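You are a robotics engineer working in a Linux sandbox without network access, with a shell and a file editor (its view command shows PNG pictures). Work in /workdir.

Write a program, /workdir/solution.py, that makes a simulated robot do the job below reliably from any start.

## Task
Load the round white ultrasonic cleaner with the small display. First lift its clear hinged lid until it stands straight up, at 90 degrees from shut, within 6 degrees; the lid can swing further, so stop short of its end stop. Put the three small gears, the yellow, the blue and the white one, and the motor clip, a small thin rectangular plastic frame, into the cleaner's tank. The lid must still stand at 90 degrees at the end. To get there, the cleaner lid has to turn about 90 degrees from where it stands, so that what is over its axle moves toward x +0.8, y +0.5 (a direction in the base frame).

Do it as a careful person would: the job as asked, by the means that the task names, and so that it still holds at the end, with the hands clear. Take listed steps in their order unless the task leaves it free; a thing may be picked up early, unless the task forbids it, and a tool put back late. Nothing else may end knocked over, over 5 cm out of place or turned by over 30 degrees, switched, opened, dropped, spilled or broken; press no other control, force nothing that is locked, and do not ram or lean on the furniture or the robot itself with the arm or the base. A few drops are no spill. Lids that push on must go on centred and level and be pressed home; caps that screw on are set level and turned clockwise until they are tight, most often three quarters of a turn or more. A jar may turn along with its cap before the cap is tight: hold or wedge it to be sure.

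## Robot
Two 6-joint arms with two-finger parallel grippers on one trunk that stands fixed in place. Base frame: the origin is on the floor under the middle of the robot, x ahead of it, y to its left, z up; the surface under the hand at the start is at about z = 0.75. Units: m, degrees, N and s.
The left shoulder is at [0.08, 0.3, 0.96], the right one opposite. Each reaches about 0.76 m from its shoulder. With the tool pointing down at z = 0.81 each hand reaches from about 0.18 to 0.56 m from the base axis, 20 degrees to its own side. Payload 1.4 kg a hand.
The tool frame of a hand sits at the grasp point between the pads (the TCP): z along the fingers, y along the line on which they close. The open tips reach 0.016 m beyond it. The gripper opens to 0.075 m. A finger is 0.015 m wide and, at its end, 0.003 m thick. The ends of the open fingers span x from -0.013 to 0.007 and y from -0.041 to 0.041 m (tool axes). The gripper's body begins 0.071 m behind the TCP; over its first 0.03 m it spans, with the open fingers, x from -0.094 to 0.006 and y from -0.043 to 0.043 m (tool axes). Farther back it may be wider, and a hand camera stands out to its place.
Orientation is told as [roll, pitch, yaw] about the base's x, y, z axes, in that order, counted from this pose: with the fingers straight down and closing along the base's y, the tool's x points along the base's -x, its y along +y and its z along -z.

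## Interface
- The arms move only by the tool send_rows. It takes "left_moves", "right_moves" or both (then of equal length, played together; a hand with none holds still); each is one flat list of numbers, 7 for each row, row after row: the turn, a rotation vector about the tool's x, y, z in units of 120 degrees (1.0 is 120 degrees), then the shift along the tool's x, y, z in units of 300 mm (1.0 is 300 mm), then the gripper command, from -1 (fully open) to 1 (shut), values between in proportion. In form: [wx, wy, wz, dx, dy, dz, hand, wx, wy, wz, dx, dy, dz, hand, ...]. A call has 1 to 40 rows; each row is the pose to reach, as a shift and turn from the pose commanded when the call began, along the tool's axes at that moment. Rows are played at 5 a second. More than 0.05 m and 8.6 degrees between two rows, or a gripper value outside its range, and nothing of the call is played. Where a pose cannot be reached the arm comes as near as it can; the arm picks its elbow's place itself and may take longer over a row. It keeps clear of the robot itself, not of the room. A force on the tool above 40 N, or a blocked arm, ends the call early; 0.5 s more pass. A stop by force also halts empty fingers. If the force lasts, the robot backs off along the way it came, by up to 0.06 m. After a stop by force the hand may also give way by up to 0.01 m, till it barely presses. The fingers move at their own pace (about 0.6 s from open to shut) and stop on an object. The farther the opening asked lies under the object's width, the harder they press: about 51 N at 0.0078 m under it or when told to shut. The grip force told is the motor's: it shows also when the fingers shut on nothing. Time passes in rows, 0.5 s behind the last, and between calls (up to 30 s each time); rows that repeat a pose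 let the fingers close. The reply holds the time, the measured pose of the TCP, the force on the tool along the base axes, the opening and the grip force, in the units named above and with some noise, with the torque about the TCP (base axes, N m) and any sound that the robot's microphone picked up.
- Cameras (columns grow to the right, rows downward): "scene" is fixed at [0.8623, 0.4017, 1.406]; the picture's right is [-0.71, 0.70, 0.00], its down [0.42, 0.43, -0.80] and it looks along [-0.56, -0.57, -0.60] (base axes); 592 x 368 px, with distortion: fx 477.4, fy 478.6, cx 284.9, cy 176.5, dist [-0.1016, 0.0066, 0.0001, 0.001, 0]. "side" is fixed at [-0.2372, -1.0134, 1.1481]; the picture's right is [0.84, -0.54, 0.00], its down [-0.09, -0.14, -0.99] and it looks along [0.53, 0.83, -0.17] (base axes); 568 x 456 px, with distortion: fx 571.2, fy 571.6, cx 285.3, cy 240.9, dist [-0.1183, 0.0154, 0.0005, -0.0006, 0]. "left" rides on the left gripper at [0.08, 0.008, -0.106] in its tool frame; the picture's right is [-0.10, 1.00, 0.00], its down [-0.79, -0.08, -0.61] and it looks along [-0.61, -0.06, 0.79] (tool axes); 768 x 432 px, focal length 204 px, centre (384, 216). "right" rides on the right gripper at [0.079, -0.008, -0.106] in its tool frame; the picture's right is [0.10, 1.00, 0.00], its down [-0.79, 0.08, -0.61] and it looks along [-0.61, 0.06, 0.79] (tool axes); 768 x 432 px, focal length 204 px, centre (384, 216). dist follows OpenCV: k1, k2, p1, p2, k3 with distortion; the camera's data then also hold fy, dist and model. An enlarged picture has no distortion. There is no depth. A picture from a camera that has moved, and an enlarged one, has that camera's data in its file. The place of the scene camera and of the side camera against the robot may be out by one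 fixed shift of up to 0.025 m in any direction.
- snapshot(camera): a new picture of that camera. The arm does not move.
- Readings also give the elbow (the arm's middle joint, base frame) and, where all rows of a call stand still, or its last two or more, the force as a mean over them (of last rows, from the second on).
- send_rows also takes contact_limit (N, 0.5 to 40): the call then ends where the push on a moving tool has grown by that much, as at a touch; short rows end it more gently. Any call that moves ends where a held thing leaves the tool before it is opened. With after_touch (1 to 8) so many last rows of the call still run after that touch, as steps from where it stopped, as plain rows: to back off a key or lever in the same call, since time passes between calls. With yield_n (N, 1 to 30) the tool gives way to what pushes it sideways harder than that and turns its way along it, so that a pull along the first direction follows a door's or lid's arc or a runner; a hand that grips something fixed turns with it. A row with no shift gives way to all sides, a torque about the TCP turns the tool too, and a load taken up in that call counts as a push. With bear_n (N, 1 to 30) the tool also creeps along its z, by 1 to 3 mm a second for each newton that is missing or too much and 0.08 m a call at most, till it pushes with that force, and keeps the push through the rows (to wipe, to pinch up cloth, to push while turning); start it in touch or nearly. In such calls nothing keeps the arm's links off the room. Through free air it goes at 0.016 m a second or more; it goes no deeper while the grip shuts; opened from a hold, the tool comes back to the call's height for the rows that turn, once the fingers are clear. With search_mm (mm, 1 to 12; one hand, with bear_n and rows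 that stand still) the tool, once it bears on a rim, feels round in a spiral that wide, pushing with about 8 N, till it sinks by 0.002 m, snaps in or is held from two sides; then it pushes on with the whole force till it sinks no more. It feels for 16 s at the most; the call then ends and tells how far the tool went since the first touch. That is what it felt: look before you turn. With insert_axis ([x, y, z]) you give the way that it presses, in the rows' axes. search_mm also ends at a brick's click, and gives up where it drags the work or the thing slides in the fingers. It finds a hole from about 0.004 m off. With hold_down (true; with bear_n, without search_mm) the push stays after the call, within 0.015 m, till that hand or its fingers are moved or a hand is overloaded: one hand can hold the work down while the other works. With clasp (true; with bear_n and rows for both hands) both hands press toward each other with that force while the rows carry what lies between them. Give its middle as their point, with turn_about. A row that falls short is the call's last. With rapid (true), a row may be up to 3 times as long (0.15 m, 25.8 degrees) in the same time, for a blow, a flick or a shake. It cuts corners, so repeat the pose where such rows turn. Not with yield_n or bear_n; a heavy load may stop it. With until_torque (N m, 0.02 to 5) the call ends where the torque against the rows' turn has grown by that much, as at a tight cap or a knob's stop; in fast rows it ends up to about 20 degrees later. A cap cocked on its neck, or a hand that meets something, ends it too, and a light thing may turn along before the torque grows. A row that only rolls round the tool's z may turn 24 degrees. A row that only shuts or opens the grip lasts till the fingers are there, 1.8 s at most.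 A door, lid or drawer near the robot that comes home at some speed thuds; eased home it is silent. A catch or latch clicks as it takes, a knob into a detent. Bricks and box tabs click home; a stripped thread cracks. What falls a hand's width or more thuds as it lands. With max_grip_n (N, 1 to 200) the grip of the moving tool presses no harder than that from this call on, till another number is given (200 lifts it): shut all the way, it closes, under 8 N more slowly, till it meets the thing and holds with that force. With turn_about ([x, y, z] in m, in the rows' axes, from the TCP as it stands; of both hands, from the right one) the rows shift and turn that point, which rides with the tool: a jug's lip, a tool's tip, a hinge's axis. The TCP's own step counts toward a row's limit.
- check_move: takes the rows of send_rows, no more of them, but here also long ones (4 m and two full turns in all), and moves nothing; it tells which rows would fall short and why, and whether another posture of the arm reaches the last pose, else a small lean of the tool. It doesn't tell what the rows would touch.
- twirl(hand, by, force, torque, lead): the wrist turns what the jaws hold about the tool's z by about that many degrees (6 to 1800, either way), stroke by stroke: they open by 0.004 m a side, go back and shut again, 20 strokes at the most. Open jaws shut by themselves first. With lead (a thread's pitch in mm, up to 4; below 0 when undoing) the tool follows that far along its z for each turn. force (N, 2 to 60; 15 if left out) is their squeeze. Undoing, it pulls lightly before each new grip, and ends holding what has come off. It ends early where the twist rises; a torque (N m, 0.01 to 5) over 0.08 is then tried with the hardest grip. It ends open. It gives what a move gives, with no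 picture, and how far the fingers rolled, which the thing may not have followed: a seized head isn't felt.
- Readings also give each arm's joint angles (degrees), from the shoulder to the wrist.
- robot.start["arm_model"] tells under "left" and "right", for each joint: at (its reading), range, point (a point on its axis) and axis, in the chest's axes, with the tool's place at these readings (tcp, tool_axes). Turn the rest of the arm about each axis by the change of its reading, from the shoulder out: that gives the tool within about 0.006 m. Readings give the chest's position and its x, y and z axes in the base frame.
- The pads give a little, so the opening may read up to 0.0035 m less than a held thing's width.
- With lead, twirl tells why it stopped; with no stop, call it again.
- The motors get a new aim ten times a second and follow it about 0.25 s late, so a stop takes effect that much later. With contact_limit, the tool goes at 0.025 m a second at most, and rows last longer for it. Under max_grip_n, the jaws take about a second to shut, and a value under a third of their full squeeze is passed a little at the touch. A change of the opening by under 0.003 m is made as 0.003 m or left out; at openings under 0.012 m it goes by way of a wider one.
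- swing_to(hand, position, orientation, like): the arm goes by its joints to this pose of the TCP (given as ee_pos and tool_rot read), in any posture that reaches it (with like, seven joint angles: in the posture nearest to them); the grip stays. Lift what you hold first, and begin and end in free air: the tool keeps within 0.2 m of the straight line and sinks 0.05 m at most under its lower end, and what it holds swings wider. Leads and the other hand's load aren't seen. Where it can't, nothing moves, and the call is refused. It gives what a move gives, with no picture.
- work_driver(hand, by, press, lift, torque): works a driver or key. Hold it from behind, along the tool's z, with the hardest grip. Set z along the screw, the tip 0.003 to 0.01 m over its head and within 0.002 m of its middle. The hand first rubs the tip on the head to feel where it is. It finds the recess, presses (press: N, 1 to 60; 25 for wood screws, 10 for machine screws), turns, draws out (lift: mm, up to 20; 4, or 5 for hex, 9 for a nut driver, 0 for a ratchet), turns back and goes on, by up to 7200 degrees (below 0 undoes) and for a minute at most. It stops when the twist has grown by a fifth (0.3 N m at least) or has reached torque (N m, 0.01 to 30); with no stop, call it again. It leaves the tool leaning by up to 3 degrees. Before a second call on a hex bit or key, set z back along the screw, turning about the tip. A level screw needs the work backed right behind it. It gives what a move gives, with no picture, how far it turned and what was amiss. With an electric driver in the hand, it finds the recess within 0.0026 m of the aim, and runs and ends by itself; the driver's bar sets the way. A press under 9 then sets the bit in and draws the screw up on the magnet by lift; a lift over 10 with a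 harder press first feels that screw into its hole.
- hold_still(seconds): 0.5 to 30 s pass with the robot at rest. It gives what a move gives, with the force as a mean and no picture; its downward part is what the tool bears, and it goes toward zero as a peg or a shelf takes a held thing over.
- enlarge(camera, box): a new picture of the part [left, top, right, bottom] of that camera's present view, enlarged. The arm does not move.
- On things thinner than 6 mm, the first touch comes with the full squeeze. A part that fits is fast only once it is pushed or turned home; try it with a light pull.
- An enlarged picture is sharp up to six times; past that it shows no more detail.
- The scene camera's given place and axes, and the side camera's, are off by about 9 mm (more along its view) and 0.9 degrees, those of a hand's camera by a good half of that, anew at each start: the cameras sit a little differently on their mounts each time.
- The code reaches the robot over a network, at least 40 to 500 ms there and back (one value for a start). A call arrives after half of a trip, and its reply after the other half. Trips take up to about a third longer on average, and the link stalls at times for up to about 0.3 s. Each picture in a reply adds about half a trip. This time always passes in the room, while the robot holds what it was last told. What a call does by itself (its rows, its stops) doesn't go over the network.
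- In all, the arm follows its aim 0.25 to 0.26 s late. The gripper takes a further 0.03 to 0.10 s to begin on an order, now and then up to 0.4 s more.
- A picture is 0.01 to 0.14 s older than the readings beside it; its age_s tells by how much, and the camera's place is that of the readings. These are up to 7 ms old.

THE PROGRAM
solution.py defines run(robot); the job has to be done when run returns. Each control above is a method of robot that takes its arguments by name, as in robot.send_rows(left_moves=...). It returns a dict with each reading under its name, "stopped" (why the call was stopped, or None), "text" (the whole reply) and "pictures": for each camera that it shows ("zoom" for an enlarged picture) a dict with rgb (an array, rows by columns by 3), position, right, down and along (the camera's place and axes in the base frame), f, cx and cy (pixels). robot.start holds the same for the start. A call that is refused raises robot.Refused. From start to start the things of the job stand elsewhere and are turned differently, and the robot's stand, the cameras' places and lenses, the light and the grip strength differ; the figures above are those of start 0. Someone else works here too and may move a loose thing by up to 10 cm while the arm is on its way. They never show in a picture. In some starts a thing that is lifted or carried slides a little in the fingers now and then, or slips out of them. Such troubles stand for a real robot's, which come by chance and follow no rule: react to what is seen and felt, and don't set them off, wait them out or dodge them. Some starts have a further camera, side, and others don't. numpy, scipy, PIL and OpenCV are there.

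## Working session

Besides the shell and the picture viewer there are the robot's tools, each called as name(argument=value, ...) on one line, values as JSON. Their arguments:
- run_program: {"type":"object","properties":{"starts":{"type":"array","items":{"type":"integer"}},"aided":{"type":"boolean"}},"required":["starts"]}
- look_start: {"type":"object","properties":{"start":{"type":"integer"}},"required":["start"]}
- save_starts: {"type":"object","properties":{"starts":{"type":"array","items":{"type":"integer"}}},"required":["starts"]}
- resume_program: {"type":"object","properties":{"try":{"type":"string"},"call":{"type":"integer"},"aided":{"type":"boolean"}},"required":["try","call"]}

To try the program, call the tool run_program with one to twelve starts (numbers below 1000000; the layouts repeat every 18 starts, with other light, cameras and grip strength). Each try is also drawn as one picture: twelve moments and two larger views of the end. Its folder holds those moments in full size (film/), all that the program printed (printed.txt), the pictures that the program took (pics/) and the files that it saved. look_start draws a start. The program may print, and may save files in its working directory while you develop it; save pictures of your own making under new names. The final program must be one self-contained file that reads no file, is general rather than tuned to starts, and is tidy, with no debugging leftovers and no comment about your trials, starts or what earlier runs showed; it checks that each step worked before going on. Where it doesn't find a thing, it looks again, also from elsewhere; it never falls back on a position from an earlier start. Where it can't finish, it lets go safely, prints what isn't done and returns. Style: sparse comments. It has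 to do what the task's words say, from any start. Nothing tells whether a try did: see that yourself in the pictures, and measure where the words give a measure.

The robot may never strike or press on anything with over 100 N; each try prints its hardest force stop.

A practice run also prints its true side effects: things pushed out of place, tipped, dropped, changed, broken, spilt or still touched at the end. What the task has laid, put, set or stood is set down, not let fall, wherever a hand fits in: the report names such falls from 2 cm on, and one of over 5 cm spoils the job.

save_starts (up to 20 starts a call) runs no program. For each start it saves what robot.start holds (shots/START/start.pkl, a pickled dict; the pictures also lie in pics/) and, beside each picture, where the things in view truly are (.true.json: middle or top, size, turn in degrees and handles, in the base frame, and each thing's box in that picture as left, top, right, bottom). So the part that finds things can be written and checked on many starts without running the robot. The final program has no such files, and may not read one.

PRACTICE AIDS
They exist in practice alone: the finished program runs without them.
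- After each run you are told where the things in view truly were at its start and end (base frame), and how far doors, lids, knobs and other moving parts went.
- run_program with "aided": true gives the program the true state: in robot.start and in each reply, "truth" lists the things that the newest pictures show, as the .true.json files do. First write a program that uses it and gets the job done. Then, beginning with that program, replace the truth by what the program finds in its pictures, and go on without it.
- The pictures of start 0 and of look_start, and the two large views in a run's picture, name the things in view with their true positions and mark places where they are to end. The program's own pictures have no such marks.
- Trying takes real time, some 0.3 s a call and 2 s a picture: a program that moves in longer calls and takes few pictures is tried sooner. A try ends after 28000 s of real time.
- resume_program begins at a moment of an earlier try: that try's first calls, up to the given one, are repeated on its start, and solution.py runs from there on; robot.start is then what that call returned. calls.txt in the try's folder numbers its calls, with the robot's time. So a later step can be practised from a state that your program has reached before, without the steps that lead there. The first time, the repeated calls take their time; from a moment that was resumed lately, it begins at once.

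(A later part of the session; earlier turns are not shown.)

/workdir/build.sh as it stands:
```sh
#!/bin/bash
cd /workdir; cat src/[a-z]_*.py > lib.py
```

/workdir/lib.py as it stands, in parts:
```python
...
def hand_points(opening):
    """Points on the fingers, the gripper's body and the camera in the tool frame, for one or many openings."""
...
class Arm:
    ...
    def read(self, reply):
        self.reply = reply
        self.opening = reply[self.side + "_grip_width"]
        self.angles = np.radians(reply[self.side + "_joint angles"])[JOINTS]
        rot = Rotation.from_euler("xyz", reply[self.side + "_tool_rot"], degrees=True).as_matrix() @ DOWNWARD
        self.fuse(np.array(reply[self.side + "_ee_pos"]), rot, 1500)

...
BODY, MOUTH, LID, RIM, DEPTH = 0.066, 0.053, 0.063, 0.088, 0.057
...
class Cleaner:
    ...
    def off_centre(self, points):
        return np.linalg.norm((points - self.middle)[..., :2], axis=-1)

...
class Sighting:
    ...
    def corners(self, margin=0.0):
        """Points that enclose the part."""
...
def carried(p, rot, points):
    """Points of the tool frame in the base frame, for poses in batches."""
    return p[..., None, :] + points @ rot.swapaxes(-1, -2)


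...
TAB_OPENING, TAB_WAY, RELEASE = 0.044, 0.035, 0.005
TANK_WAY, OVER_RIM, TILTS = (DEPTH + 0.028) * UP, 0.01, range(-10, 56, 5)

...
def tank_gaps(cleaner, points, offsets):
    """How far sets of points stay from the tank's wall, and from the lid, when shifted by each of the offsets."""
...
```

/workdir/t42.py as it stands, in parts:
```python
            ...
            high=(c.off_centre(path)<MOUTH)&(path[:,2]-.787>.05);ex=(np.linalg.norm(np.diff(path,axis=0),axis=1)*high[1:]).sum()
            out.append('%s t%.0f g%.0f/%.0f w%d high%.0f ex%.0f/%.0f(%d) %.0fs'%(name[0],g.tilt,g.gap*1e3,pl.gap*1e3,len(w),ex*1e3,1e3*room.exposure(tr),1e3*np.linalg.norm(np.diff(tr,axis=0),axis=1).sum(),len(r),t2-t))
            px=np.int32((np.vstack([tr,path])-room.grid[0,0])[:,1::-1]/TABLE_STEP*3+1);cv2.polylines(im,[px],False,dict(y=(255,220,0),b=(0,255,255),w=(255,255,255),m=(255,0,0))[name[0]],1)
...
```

```bash
cd /workdir && python3 - <<'E'
s=open('t42.py').read()
s=s.replace("""            out.append('%s t%.0f g%.0f/%.0f w%d high%.0f ex""","""            S=np.r_[0,np.cumsum(np.linalg.norm(np.diff(ww,axis=0),axis=1))];pts=carried(pl.p,pl.rot,np.vstack([hand_points(a.opening),a.load]));gs=[];hs=[]
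            for ph in(0,.005,.01):
                k=np.r_[0,np.arange(ph+.005,S[-1],.015),S[-1]];rows=np.stack([np.interp(k,S,col) for col in ww.T],1);f=subdivided(rows,10);x=f[0].copy();tr2=[]
                for u in f: x=x+.2*(u-x);tr2.append(x)
                tr2=np.array(tr2);near=tr2[tr2[:,2]>.04];gs.append(min(tank_gaps(c,pts[None],[o])[0,0] for o in near[::2]))
                P2=spot+tr2;hs.append((np.linalg.norm(np.diff(P2,axis=0),axis=1)*((c.off_centre(P2)<MOUTH)&(P2[:,2]-.787>.05))[1:]).sum())
            out.append('%s cut gap %.1f high %.0f'%(name[0],min(gs)*1e3,np.mean(hs)*1e3))
            if 0: out.append('%s t%.0f g%.0f/%.0f w%d high%.0f ex""")
open('t47.py','w').write(s)
E
sed -i 's/TANK_WAY, OVER_RIM, TILTS = (DEPTH + 0.028) \* UP, 0.01,/TANK_WAY, OVER_RIM, TILTS = (DEPTH + 0.028) * UP, 0.009,/' src/h_plans.py; ./build.sh
cp t47.py pv.py /tmp/old/; mkdir -p /tmp/old/v; cat >> /tmp/old/lib.py <<'E'
def subdivided(corners, steps):
    return np.concatenate([corners[:1]] + [np.linspace(a, b, steps + 1)[1:] for a, b in zip(corners, corners[1:])])
E
(cd /tmp/old; timeout 500 python3 t47.py a 0 2 8 9 13 17 > /tmp/before.txt 2>&1) & timeout 500 python3 t47.py b 0 2 8 9 13 17; wait; echo old; cat /tmp/before.txt
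```

```text
0 y cut gap 8.5 high 37 | b cut gap 10.0 high 42 | w cut gap 8.7 high 36 | m cut gap 7.7 high 51
2 y cut gap 7.0 high 30 | b cut gap 7.0 high 30 | w cut gap 6.1 high 30 | m cut gap 6.1 high 51
8 y cut gap 7.6 high 34 | b cut gap 6.3 high 32 | w cut gap 6.8 high 32 | m cut gap 8.5 high 51
9 y cut gap 7.8 high 30 | b cut gap 7.3 high 34 | w cut gap 6.8 high 31 | m cut gap 8.3 high 51
13 y cut gap 8.2 high 35 | b cut gap 7.9 high 34 | w cut gap 6.9 high 30 | m cut gap 5.9 high 52
17 y cut gap 7.8 high 29 | b cut gap 7.9 high 34 | w cut gap 7.6 high 31 | m cut gap 7.4 high 52
old
0 y cut gap 10.4 high 46 | b cut gap 10.7 high 50 | w cut gap 10.2 high 40 | m cut gap 10.5 high 59
2 y cut gap 8.7 high 36 | b cut gap 8.0 high 36 | w cut gap 9.3 high 42 | m cut gap 7.4 high 52
8 y cut gap 8.8 high 38 | b cut gap 9.9 high 44 | w cut gap 8.1 high 46 | m cut gap 9.8 high 57
9 y cut gap 9.5 high 42 | b cut gap 9.3 high 34 | w cut gap 9.3 high 43 | m cut gap 7.7 high 53
13 y cut gap 9.1 high 39 | b cut gap 9.7 high 47 | w cut gap 9.7 high 45 | m cut gap 9.2 high 51
17 y cut gap 9.1 high 41 | b cut gap 9.2 high 38 | w cut gap 9.3 high 35 | m cut gap 6.8 high 49
```

```bash
cd /workdir && sed -n 110,320p src/b_calib.py
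```

```text
        mask = np.zeros(self.rgb.shape[:2], np.uint8)
        for part in hand_parts(self.view.opening):
            local = ((part[:, None] + 0.002 * np.vstack([np.eye(3), -np.eye(3)])).reshape(-1, 3) - place) @ axes
            uv = local[:, :2] / local[:, 2:] * self.k[0, 0] + self.k[:2, 2]
            cv2.fillConvexPoly(mask, cv2.convexHull(np.round(uv).astype(np.int32)), 1)
        return mask > 0

    @cached_property
    def shade(self):
        grey = cv2.GaussianBlur(self.rgb[..., :2].mean(2, dtype=np.float32), (0, 0), 0.7)
        return np.where(self.hidden, np.nan, np.log(grey + 10)).astype(np.float32)

    @property
    @lru_cache(2)
    def tint(self):
        """Red over green and green over blue, against the table's."""
        return chroma(cv2.GaussianBlur(self.rgb.astype(np.float32), (0, 0), 1.1)) - self.view.model.wood

    @property
    @lru_cache(2)
    def foreign(self):
        """From 0 on bare table to 1 on anything of another colour."""
        red, green = np.moveaxis(self.tint, -1, 0)
        off = np.maximum(np.abs(red - 0.35 * green) / 0.1, np.abs(green) / 0.2) + 2 * (self.shade < 3.5)
        return np.where(self.hidden, np.nan, np.clip(off - 0.5, 0, 1)).astype(np.float32)

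    @cached_property
    def wood(self):
        return cv2.medianBlur((self.foreign < 0.5).astype(np.uint8), 3)


def bare_table(pictures):
    """A grid on the table's plane, and the largest stretch where the pictures show wood; with no pictures, all."""
    grid = plane_grid((0.5, 0), 0.4, TABLE_STEP, TABLE)
    wood = np.array([p.sample(p.wood, grid) for p in pictures]).reshape(-1, *grid.shape[:2])
    bare = (wood > 0.9).sum(0) >= np.maximum(min(2, len(wood)), 0.3 * np.isfinite(wood).sum(0))
    pieces, _ = ndimage.label(ndimage.binary_opening(bare, iterations=2))
    return grid, pieces == np.bincount(pieces.ravel(), minlength=2)[1:].argmax() + 1


def wood_colour(pictures, earlier):
    """The commonest warm tint in a camera's pictures, where the other camera's earlier ones show the table."""
    grid, bare = bare_table(earlier)
    tints = np.vstack([p.sample(chroma(cv2.blur(p.rgb, (5, 5))), grid)[bare] for p in pictures])
    counts, red, green = np.histogram2d(*tints.T, bins=60, range=[[-0.15, 0.5], [0.2, 0.7]])
    i, j = np.unravel_index(ndimage.gaussian_filter(counts, 2).argmax(), counts.shape)
    return np.float32([red[i:i + 2].mean(), green[j:j + 2].mean()])


def find_fingertips(pictures):
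    """Each open fingertip and its ray: the fingers are what stays dark while the view changes."""
    first = pictures[0]
    place, axes = first.view.model.mount()
    steady = np.sort([p.rgb[..., 0] for p in pictures], 0)[-2]
    seen = []
    for side in (-1, 1):
        tip = np.array([0.0055, side * (first.view.opening / 2 + 0.0015), 0.016])
        local = (tip - place) @ axes
        corner = np.round((first.k @ local)[:2] / local[2]).astype(int) - 45
        patch = steady[corner[1]:corner[1] + 100, corner[0]:corner[0] + 90]
        patch = cv2.resize(patch, None, fx=4, fy=4, interpolation=cv2.INTER_LINEAR)
        level = cv2.threshold(patch, 0, 1, cv2.THRESH_OTSU)[0]
        labels, _ = ndimage.label(patch < level)
        finger = labels == np.bincount(labels[-1], minlength=2)[1:].argmax() + 1
        rows, columns = np.nonzero(finger)
        if len(rows) and rows.min() > 0:
            apex = np.array([columns[rows < rows.min() + 6].mean(), rows.min()])
            seen.append((tip, first.rays(corner + (apex + 0.5) / 4 - 0.5)))
    return seen


class Calibration:
    """Finds the arms' errors from the table's grain, matched between views of the hands' cameras."""

    def __init__(self, models):
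        self.models, self.views, self.links, self.anchors = models, [], [], {}
        self.sift = cv2.SIFT_create(2500, contrastThreshold=0.01, edgeThreshold=15)

    def find_features(self, picture):
        view, step = picture.view, 0.0007
        height = view.place[2] - TABLE
        ahead = view.axes[:, 2] * [1, 1, 0]
        grid = plane_grid(view.place + 0.6 * height * ahead, min(0.28, 0.06 + 1.1 * height), step, TABLE)
        usable = picture.sample(picture.wood, grid) > 0.9
        distance = np.linalg.norm(grid - view.place, axis=-1)
        depth = (grid - view.place) @ view.axes[:, 2]
        usable &= (depth * distance / (height * picture.k[0, 0]) < 0.0025) & (distance < 2.3 * height)
        grey = np.log(picture.sample(picture.rgb.sum(2, dtype=np.float32), grid, 0) + 15)
        weight = usable.astype(np.float32)
        grey -= cv2.GaussianBlur(grey * weight, (0, 0), 8) / (cv2.GaussianBlur(weight, (0, 0), 8) + 1e-6)
        grey = np.clip(128 + 500 * grey * weight, 0, 255).astype(np.uint8)
        found = self.sift.detect(grey, cv2.erode(usable.astype(np.uint8), np.ones((9, 9))))
        upright = [cv2.KeyPoint(*k.pt, k.size, 0, k.response, k.octave) for k in {k.pt: k for k in found}.values()]
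        view.rays, view.looks, view.focal = np.zeros((0, 3)), None, picture.k[0, 0]
        if len(upright) > 20:
            upright, view.looks = self.sift.compute(grey, upright)
            spots = grid[0, 0] + np.array([[k.pt[1], k.pt[0], 0] for k in upright]) * step
            view.rays = picture.rays(picture.project(spots))

    def match(self, a, b, reach):
        pa, pb = a.on_plane(a.rays)[:, :2], b.on_plane(b.rays)[:, :2]
        unlike = (a.looks ** 2).sum(1)[:, None] + (b.looks ** 2).sum(1) - 2 * a.looks @ b.looks.T
        apart = np.hypot(pa[:, :1] - pb[:, 0], pa[:, 1:] - pb[:, 1])
        unlike[apart > max(reach, 0.02)] = 1e9
        best, rows = unlike.argmin(1), np.arange(len(pa))
        first = unlike[rows, best].copy()
        unlike[rows, best] = 1e9
        i = np.flatnonzero((first < 0.6 * unlike.min(1)) & (first < 1.2e5) & (apart[rows, best] < reach))
        if len(i) < 15:
            return
        _, agree = cv2.findHomography(pa[i], pb[best[i]], cv2.RANSAC, 0.001)
        i = i[agree.ravel() > 0] if agree is not None else []
        if len(i) >= 15:
            i = np.random.default_rng(0).permutation(i)[:70]
            self.links.append((a, b, a.rays[i], b.rays[best[i]]))

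    def add(self, picture):
        view = picture.view
        self.find_features(picture)
        if view.looks is None:
            return
        tree = cKDTree(view.on_plane(view.rays))
        shared = [np.isfinite(tree.query(v.on_plane(v.rays), distance_upper_bound=0.01)[0]).sum() for v in self.views]
        settled = sum(v.model is view.model and v.links > 0 for v in self.views) >= 5
        for n in np.argsort(shared)[::-1][:7]:
            if shared[n] > 30:
                self.match(view, self.views[n], 0.012 if settled else 0.045)
        self.views.append(view)
        self.adjust()
        sound = [link for link in self.links if np.median(np.abs(self.transfer(*link)[0])) < 1]
        if len(sound) < len(self.links):
            self.links = sound
            self.adjust()
        for v in self.views:
            v.links = sum(v in link[:2] for link in self.links)
        if len(self.anchors) > 1:
            self.hold_frame()

    def fix_frame(self):
        self.anchors = self.anchors or {v: v.place for v in self.views if v.links}

    def hold_frame(self):
        """Slide both arms' bases till the first views lie where they did, so that what they showed stays valid."""
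        now, then = np.array([(v.place, place) for v, place in self.anchors.items()]).swapaxes(0, 1) * [1, 1, 0]
        spread = now - now.mean(0)
        twist = np.cross(spread, then).sum(0) / (spread ** 2).sum()
        for m in self.models:
            step = np.r_[(then - now).mean(0) + np.cross(twist, m.chain.points[0] - now.mean(0)), twist]
            m.errors[BASE] += step
            m.expected[BASE] += step
        for v in self.views:
            v.update()

    @staticmethod
    def transfer(a, b, rays_a, rays_b):
        """Pixel misses in view b of table points of view a, and their change with both poses."""
        spots = a.on_plane(rays_a)
        da, db = spots - a.place, spots - b.place
        local = db @ b.axes
        flat = local[:, :2] / local[:, 2:]
        lens = np.concatenate([np.broadcast_to(np.eye(2), (len(flat), 2, 2)), -flat[..., None]], 2)
        lens = b.focal * lens / local[:, 2, None, None] @ b.axes.T
        slide = lens @ (np.eye(3) - (da / da[:, 2:])[..., None] * UP)
        jac = np.concatenate([slide, -slide @ skew(da), -lens, lens @ skew(db)], 2)
        return b.focal * (flat - rays_b[:, :2]), jac

    def adjust(self):
        n = len(ERROR_SIZE)
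        sizes = np.r_[np.tile(ERROR_SIZE, len(self.models)), np.tile(VIEW_SLACK, len(self.views))]
        means = np.concatenate([m.expected for m in self.models] + [np.zeros(6 * len(self.views))])
        first = n * len(self.models)
        slot = {v: slice(6 * i, 6 * i + 6) for i, v in enumerate(self.views)}
        for soft in (8, 3, 1, 0.6, 0.5, 0.5):
            poses = np.zeros((6 * len(self.views), len(sizes)))
            poses[:, first:] = np.eye(len(poses))
            for v in self.views:
                poses[slot[v], n * self.models.index(v.model):][:, :n] = v.jac
            normal, pull = np.zeros((len(poses), len(poses))), np.zeros(len(poses))
            for a, b, rays_a, rays_b in self.links:
                miss, jac = self.transfer(a, b, rays_a, rays_b)
                weight = np.repeat(1.5 / (1 + (miss ** 2).sum(1) / soft ** 2) ** 2, 2)
                index, jac = np.r_[slot[a], slot[b]], jac.reshape(-1, 12)
                normal[np.ix_(index, index)] += jac.T * weight @ jac
                pull[index] += jac.T @ (weight * miss.ravel())
            values = np.concatenate([m.errors for m in self.models] + [v.slack for v in self.views])
            trust = sizes ** -2.0
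            trust[first:] /= np.repeat(1 + (values[first:] ** 2 * trust[first:]).reshape(-1, 6).sum(1) / 12, 6)
            normal = poses.T @ normal @ poses + np.diag(trust)
            pull = poses.T @ pull + (values - means) * trust
            for i, m in enumerate(self.models):
                if m.tips_seen:
                    miss = m.tip_misses(m.errors)
                    jac = np.array([m.tip_misses(m.errors + d) - miss for d in 1e-6 * np.eye(n)]) / 1e-6
                    normal[n * i:n * i + n, n * i:n * i + n] += jac @ jac.T
                    pull[n * i:n * i + n] += jac @ miss
            values -= np.linalg.solve(normal, pull)
            for i, m in enumerate(self.models):
                m.errors = values[n * i:n * i + n].copy()
            for v in self.views:
                v.slack = values[first:][slot[v]].copy()
                v.update()
```

```bash
cd /workdir && sed -n 76,200p src/e_cleaner.py; cat src/f_parts.py
```

```text
    def off_centre(self, points):
        return np.linalg.norm((points - self.middle)[..., :2], axis=-1)

    def in_sight(self, points, eye, margin):
        """Whether points in the tank are seen from eye with a margin to the rim."""
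        crossing = points + (eye - points) * (self.middle[2] + 0.003 - points[..., 2:]) / (eye - points)[..., 2:]
        return self.off_centre(crossing) < MOUTH - margin

    def angle_of(self, point):
        """The angle at which the lid's plane passes through a point."""
        x, _, z = (point - self.middle) @ self.axes - PIVOT
        return np.degrees(np.arctan2(z, x))

    def edges(self, picture, fittings):
        """The edges that a picture should show: points, directions across, and whether their sign is known."""
        eye = (picture.view.place - self.middle) @ self.axes
        ring = along(np.arange(0, 360, 5))
        near = ring[ring @ eye > BODY + 0.015]
        edges = [(near * BODY + z * UP, 0 * near + side * UP, True) for z, side in zip(BAND, (-1, 1))]
        edges.append((ring * MOUTH, 0.7 * ring, False))
        if fittings:
            points, across = outline(DISPLAY, eye, 12)
            to_eye = (eye - points) / (eye - points)[:, 2:]
            sight = points[:, None] + to_eye[:, None] * np.linspace(0, -DISPLAY[0, 2], 8)[:, None]
            seen = np.linalg.norm(sight[..., :2], axis=-1).min(1) > BODY + 0.002
            edges.append((points[seen], across[seen], True))
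            if self.angle < 1:
                edges += [(*outline(corners, eye), True) for corners in (TAB, HINGE)]
        return [edge for edge in edges if len(edge[0])]

    def scorer(self, pictures, widths, fittings=True):
        """A function that tells how well poses near the present one agree with the pictures."""
        expected = [(picture, edge) for picture in pictures for edge in self.edges(picture, fittings)]

        def score(poses):
            axes, total = self.axes_of(poses).swapaxes(1, 2), 0
            for picture, (points, across, signed) in expected:
                for width in widths:
                    seen = contrast(picture, poses[:, None, :3] + points @ axes, across @ axes, width)
                    total = total + np.nansum(seen - 0.15 if signed else 0.5 * np.abs(seen) - 0.1, 1)
            return total / len(widths) - 0.5 * ((poses[:, 3:5] / 0.03) ** 2).sum(1)
        return score

    def fit(self, pictures):
        """Find the pose from a rough place. Gives the score for each picture."""
        for widths, size in (((0.002, 0.004), 0.003), ((0.0007, 0.002), 0.001), ((0.0006, 0.0015), 0.0005)):
            self.pose = climb(self.scorer(pictures, widths, False), self.pose, size * np.array([1, 1, 1, 10, 10, 0]))[0]
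        yaws, scores = np.radians(np.arange(0, 360, 10)), []
        for yaw in yaws:
            self.pose[5] = yaw
            poses = self.pose + np.radians(np.arange(-5, 5.0))[:, None] * np.eye(6)[5]
            scores.append(self.scorer(pictures, (0.001, 0.002))(poses).max())
        self.pose[5] = yaws[np.argmax(scores)]
        self.pose, score = climb(self.scorer(pictures, (0.0008, 0.002)), self.pose, [0] * 5 + [0.06], 8, 50)
        return score / len(pictures)

    def in_view(self, picture):
        points = self.middle + np.vstack([edge[0] for edge in self.edges(picture, True)]) @ self.axes.T
        return np.isfinite(picture.sample(picture.shade, points[None])).sum() > 50

    def shift_seen(self, picture):
        """How far off its place a picture shows the cleaner, or None if it is not there."""
        score = self.scorer([picture], (0.0008, 0.002))

        def plausible(poses):
            return score(poses) - ((poses - self.pose) ** 2).sum(1) / 0.0025 ** 2
        pose, total = climb(plausible, self.pose, [0.003] * 3 + [0] * 3, 14, 200)
        return (pose - self.pose)[:3] if total > 4 else None

    def lid_scores(self, picture, shift):
        """How well a picture shows the lid's dark tab at each of the lid's angles."""
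        aside, scores = shift + np.linspace(-0.005, 0.005, 11)[:, None, None] * self.axes[:, 1], []
        for origin, axes in zip(*self.lid_frame(LID_ANGLES)):
            points, across = outline(TAB, (picture.view.place - shift - origin) @ axes)
            seen = contrast(picture, aside + origin + points @ axes.T, across @ axes.T, 0.0012, 0.4)
            sides = np.nan_to_num(seen).reshape(len(aside), 4, -1).mean(2)
            scores.append((sides.mean(1) + sides.min(1)).max())
        return np.array(scores)

    def distance(self, points, lid=True):
        """Signed distance of points from the cleaner."""
        local = (points - self.middle) @ self.axes
        r, z = np.hypot(local[..., 0], local[..., 1]), local[..., 2]
        wall = np.maximum(r - BODY, MOUTH + 0.05 * np.minimum(z, 0) - r)
        gaps = [corner_distance(wall, z), corner_distance(r - BODY, z + DEPTH), box_distance(local, PANEL),
                box_distance(local, HINGE)]
        if lid:
            gaps.append(self.lid_distance(points, self.angle))
        return np.min(gaps, 0)

    def lid_distance(self, points, angle, tab=True):
        origin, axes = self.lid_frame(angle)
        local = (points - origin[..., None, :]) @ axes
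        disc = corner_distance(np.hypot(local[..., 0], local[..., 1]) - LID, np.abs(local[..., 2] - 0.0035) - 0.0035)
        return np.minimum(disc, box_distance(local, TAB)) if tab else disc


def corner_distance(*beyond):
    """Signed distance from a solid, given how far points lie beyond each of its square sides."""
    return np.sqrt(sum(np.maximum(b, 0) ** 2 for b in beyond)) + np.minimum(np.max(beyond, 0), 0)


def box_distance(points, corners):
    return corner_distance(*np.moveaxis(np.maximum(corners[0] - points, points - corners[1]), -1, 0))


# For each gear: its teeth, the radius at which they show best, and the range of its green-over-blue tint.
GEARS = {"yellow gear": (31, 0.0084, (-0.17, 1.5)), "blue gear": (26, 0.0073, (-1.8, -0.5)),
         "white gear": (29, 0.0079, (-0.55, -0.24))}
CLIP = "motor clip"
PARTS = [*GEARS, CLIP]
BARS, CLIP_HALF = np.array([0.0165, 0.012]), np.array([0.0205, 0.016])
DISC_TOP, BAR_TOP, TANK_STEP = 0.003, 0.0045, 0.0005


class Sighting:
    """A part seen in a picture; the clip's yaw is the heading of its long sides."""

    def __init__(self, name, place, score, yaw=0.0):
        self.name, self.place, self.score, self.yaw = name, place, score, yaw
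        self.picture, self.tumbled = None, False

    def half_width(self, direction):
        if self.name != CLIP:
            return GEARS[self.name][1] + 0.0006 + 0 * direction[..., 0]
        return np.abs(direction @ along(np.array([self.yaw, self.yaw + 90])).T) @ CLIP_HALF

    def fills(self, opening, direction):
        """Whether jaws that have shut along a direction stand as they do with a full hold on the part."""
        least = CLIP_HALF[1] - 0.001 if self.name == CLIP else GEARS[self.name][1]
        return (0.004 if self.tumbled else 2 * least - 0.0012) < opening < 2 * self.half_width(direction) + 0.003

    def corners(self, margin=0.0):
        """Points that enclose the part."""
        if self.name == CLIP:
            half = np.r_[CLIP_HALF + 2 * margin, 0]
            ring = box(-half, half)[::2] @ turn(np.radians(self.yaw) * UP).T
        else:
            ring = along(np.arange(0, 360, 45)) * (GEARS[self.name][1] + 0.001 + margin)
        return np.vstack([self.place + ring + z * UP for z in (0, 0.007)])


def offsets(half, step):
    return plane_grid((0, 0), half, step, 0)[..., :2]


def mean_over(image, where):
    return cv2.filter2D(image, -1, np.float32(where / where.sum()))


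def frame_kernel(yaw, step, gap, width):
    """Weights that take the mean beside the clip's bars from the mean on them, inside and outside."""
    xy = offsets(0.024 + gap, step) @ along(np.array([yaw, yaw + 90]))[:, :2].T
    beyond = (np.abs(xy) - BARS).max(-1)
    on, inner, outer = (np.exp(-((beyond - d) / width) ** 2) for d in (0, -gap, gap))
    return np.float32(on / on.sum() - inner / inner.sum()), np.float32(on / on.sum() - outer / outer.sum())


def tint_fits(name, tint):
    low, high = GEARS[name][2]
    red, green = np.moveaxis(tint, -1, 0)
    return np.clip(1 + np.minimum(green - low, high - green) / 0.1, 0, 1) * (red < 0.15 * np.maximum(green, 0))


def peaks(name, scores, grid, least, yaws=None):
    top = (scores == cv2.dilate(scores, np.ones((25, 25)))) & (scores > least)
    floor = np.array([1, 1, 0])
    return [Sighting(name, grid[i, j] * floor + TABLE * UP, scores[i, j], 0 if yaws is None else yaws[i, j])
            for i, j in np.argwhere(top)[:20]]


def glimpses(picture, centre, half):
    """Things on the table that have the size, shape and colour of one of the parts."""
    step = 0.001
    grid = plane_grid(centre, half, step, TABLE + DISC_TOP)
    foreign = np.nan_to_num(picture.sample(picture.foreign, grid), nan=0.5)
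    tint = picture.sample(picture.tint, grid, 0)
    shade = picture.sample(np.nan_to_num(picture.shade), grid, 0)
    r = np.linalg.norm(offsets(0.015, step), axis=-1)
    disc, core, ring = r < 0.0068, r < 0.005, (r > 0.0115) & (r < 0.0145)
    blob = mean_over(foreign, disc) - mean_over(foreign, ring)
    lighter = mean_over(shade, core) - mean_over(shade, ring)
    found = []
    for name in GEARS:
        bright = np.clip((lighter + (1.0 if name == "blue gear" else 0.35)) / 0.3, 0, 1)
        found += peaks(name, np.float32(blob * bright * tint_fits(name, mean_over(tint, core))), grid, 0.35)
    usual = cv2.medianBlur(np.uint8(40 * np.nan_to_num(picture.shade, nan=4.5)), 15) / 40
    bars = np.fmax(foreign, picture.sample(np.clip((usual - picture.shade - 0.1) / 0.35, 0, 1), grid))
    yaws = np.arange(0, 180, 10)
    kernels = (frame_kernel(yaw, step, 0.0055, 0.0012) for yaw in yaws)
    frames = np.array([np.minimum(*(cv2.filter2D(bars, -1, k) for k in pair)) for pair in kernels])
    return found + peaks(CLIP, frames.max(0), grid, 0.35, yaws[frames.argmax(0)])


def toothed(picture, name, centre, half):
    """The place near centre that best shows this gear's teeth and colour."""
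    teeth, radius, _ = GEARS[name]
    step = 0.00025
    grid = plane_grid(centre, half + 0.01, step, centre[2] + DISC_TOP)
    shade = picture.sample(picture.shade, grid)
    seen = np.float32(np.isfinite(shade))
    shade = np.nan_to_num(shade)
    shade = seen * np.tanh((shade - cv2.blur(shade, (9, 9)) / (cv2.blur(seen, (9, 9)) + 1e-6)) / 0.2)
    xy = offsets(0.01, step)
    r, angle = np.linalg.norm(xy, axis=-1), np.arctan2(xy[..., 1], xy[..., 0])
    rim = np.exp(-((r - radius) / 0.0005) ** 2)
    waves = (cv2.filter2D(shade, -1, np.float32(rim * wave(teeth * angle) / rim.sum())) for wave in (np.cos, np.sin))
    scores = np.hypot(*waves) * tint_fits(name, mean_over(picture.sample(picture.tint, grid, 0), r < 0.005))
    scores[np.linalg.norm((grid - centre)[..., :2], axis=-1) > half] = 0
    best = np.unravel_index(scores.argmax(), scores.shape)
    return Sighting(name, grid[best] - DISC_TOP * UP, 2.5 * scores[best])


def framed(picture, centre, half):
    """The place near centre that best shows the clip's four bars."""
    step = 0.0005
    grid = plane_grid(centre, half + 0.028, step, centre[2] + BAR_TOP)
    layers = [picture.sample(picture.shade, grid) / 0.5, picture.sample(picture.tint[..., 1], grid) / 0.3]
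    layers = [np.nan_to_num(layer, nan=np.nanmedian(layer)) for layer in layers if np.isfinite(layer).any()]
    best = Sighting(CLIP, centre, 0)
    for yaw in np.arange(0, 180, 4):
        kernels = frame_kernel(yaw, step, 0.0028, 0.0006)
        sides = [[cv2.filter2D(layer, -1, k) for k in kernels] for layer in layers]
        scores = sum((np.maximum(np.minimum(a, b), np.minimum(-a, -b)) for a, b in sides), 0 * grid[..., 0])
        scores[np.linalg.norm((grid - centre)[..., :2], axis=-1) > half] = 0
        if scores.max() > best.score:
            best = Sighting(CLIP, grid[np.unravel_index(scores.argmax(), scores.shape)] - BAR_TOP * UP, scores.max(), yaw)
    return best


def locate(picture, name, centre, half):
    """The best sighting of a part that lies at the height of centre and near it, in an enlarged picture."""
    return framed(picture, centre, half) if name == CLIP else toothed(picture, name, centre, half)


def covering(picture, floor):
    """A grid on the tank's floor, and where edges that run more than one way show that something lies on it."""
    grid = plane_grid(floor, 0.05, TANK_STEP, floor[2] + DISC_TOP)
    rgb = cv2.GaussianBlur(picture.rgb.astype(np.float32), (0, 0), 1.2)
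    rgb[picture.hidden] = np.nan
    dx, dy = np.gradient(np.sqrt(picture.sample(rgb, grid) + 10), axis=(0, 1))
    power = (dx ** 2 + dy ** 2).sum(2)
    full = power + 20 * np.median(np.nan_to_num(power, nan=0.01)) + 0.02
    xx, xy, yy = (cv2.GaussianBlur(np.nan_to_num(v.sum(2) / full), (0, 0), 4) for v in (dx * dx, dx * dy, dy * dy))
    covered = (xx + yy) / 2 - np.hypot((xx - yy) / 2, xy) > 0.07
    return grid, covered & (np.linalg.norm((grid - floor)[..., :2], axis=-1) < 0.048)


def patches(mask):
    """What is left of a mask on the tank's floor without its thin pieces."""
    return ndimage.binary_opening(mask, np.linalg.norm(offsets(0.003, TANK_STEP), axis=-1) < 0.0031)
```

```bash
cd /workdir && ls && ./build.sh && wc -l lib.py && timeout 550 python3 mock2.py 12 2>&1 | tail -30
```

```text
__pycache__
an1.py
an10.py
an11.py
an12.py
an13.py
an14.py
an15.py
an16.py
an17.py
an18.py
an19.py
an2.py
an20.py
an21.py
an22.py
an23.py
an3.py
an4.py
an5.py
an6.py
an7.py
an8.py
an9.py
base.py
build.sh
cal005.pkl
dev.py
ed.py
ev.py
ex1.py
ex2.py
ex3.py
ex4.py
ex5.py
ex6.py
ex7.py
ex8.py
ex9.py
ld.py
lib.py
log.pkl
memlog.sh
mk.sh
mock.py
mock2.py
mont.py
pics
pv.py
quad.pkl
runs
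shots
solution.py
src
src_013
src_014
src_017
src_019
src_020
src_021
start0
summ.py
t1.py
t10.py
t11.py
t12.py
t13.py
t14.py
t15.py
t16.py
t17.py
t18.py
t19.py
t2.py
t20.py
t21.py
t3.py
t30.py
t31.py
t32.py
t33.py
t34.py
t35.py
t36.py
t37.py
t38.py
t39.py
t4.py
t40.py
t41.py
t42.py
t43.py
t44.py
t45.py
t46.py
t47.py
t5.py
t6.py
t7.py
t8.py
t9.py
tr.sh
trace.txt
tracer.py
v
x_basin.py
1879 lib.py
mock: set yellow gear inside True drop 14
mock: set blue gear inside True drop 14
mock: set white gear inside True drop 14
mock: set motor clip inside True drop 16
clock 133 cpu 70 pics 44 mb 432 ['KIN right 90.0', 'LID 90.5 true -0.0', 'LID 90.5 true -0.0']
12 lid 90.6
```

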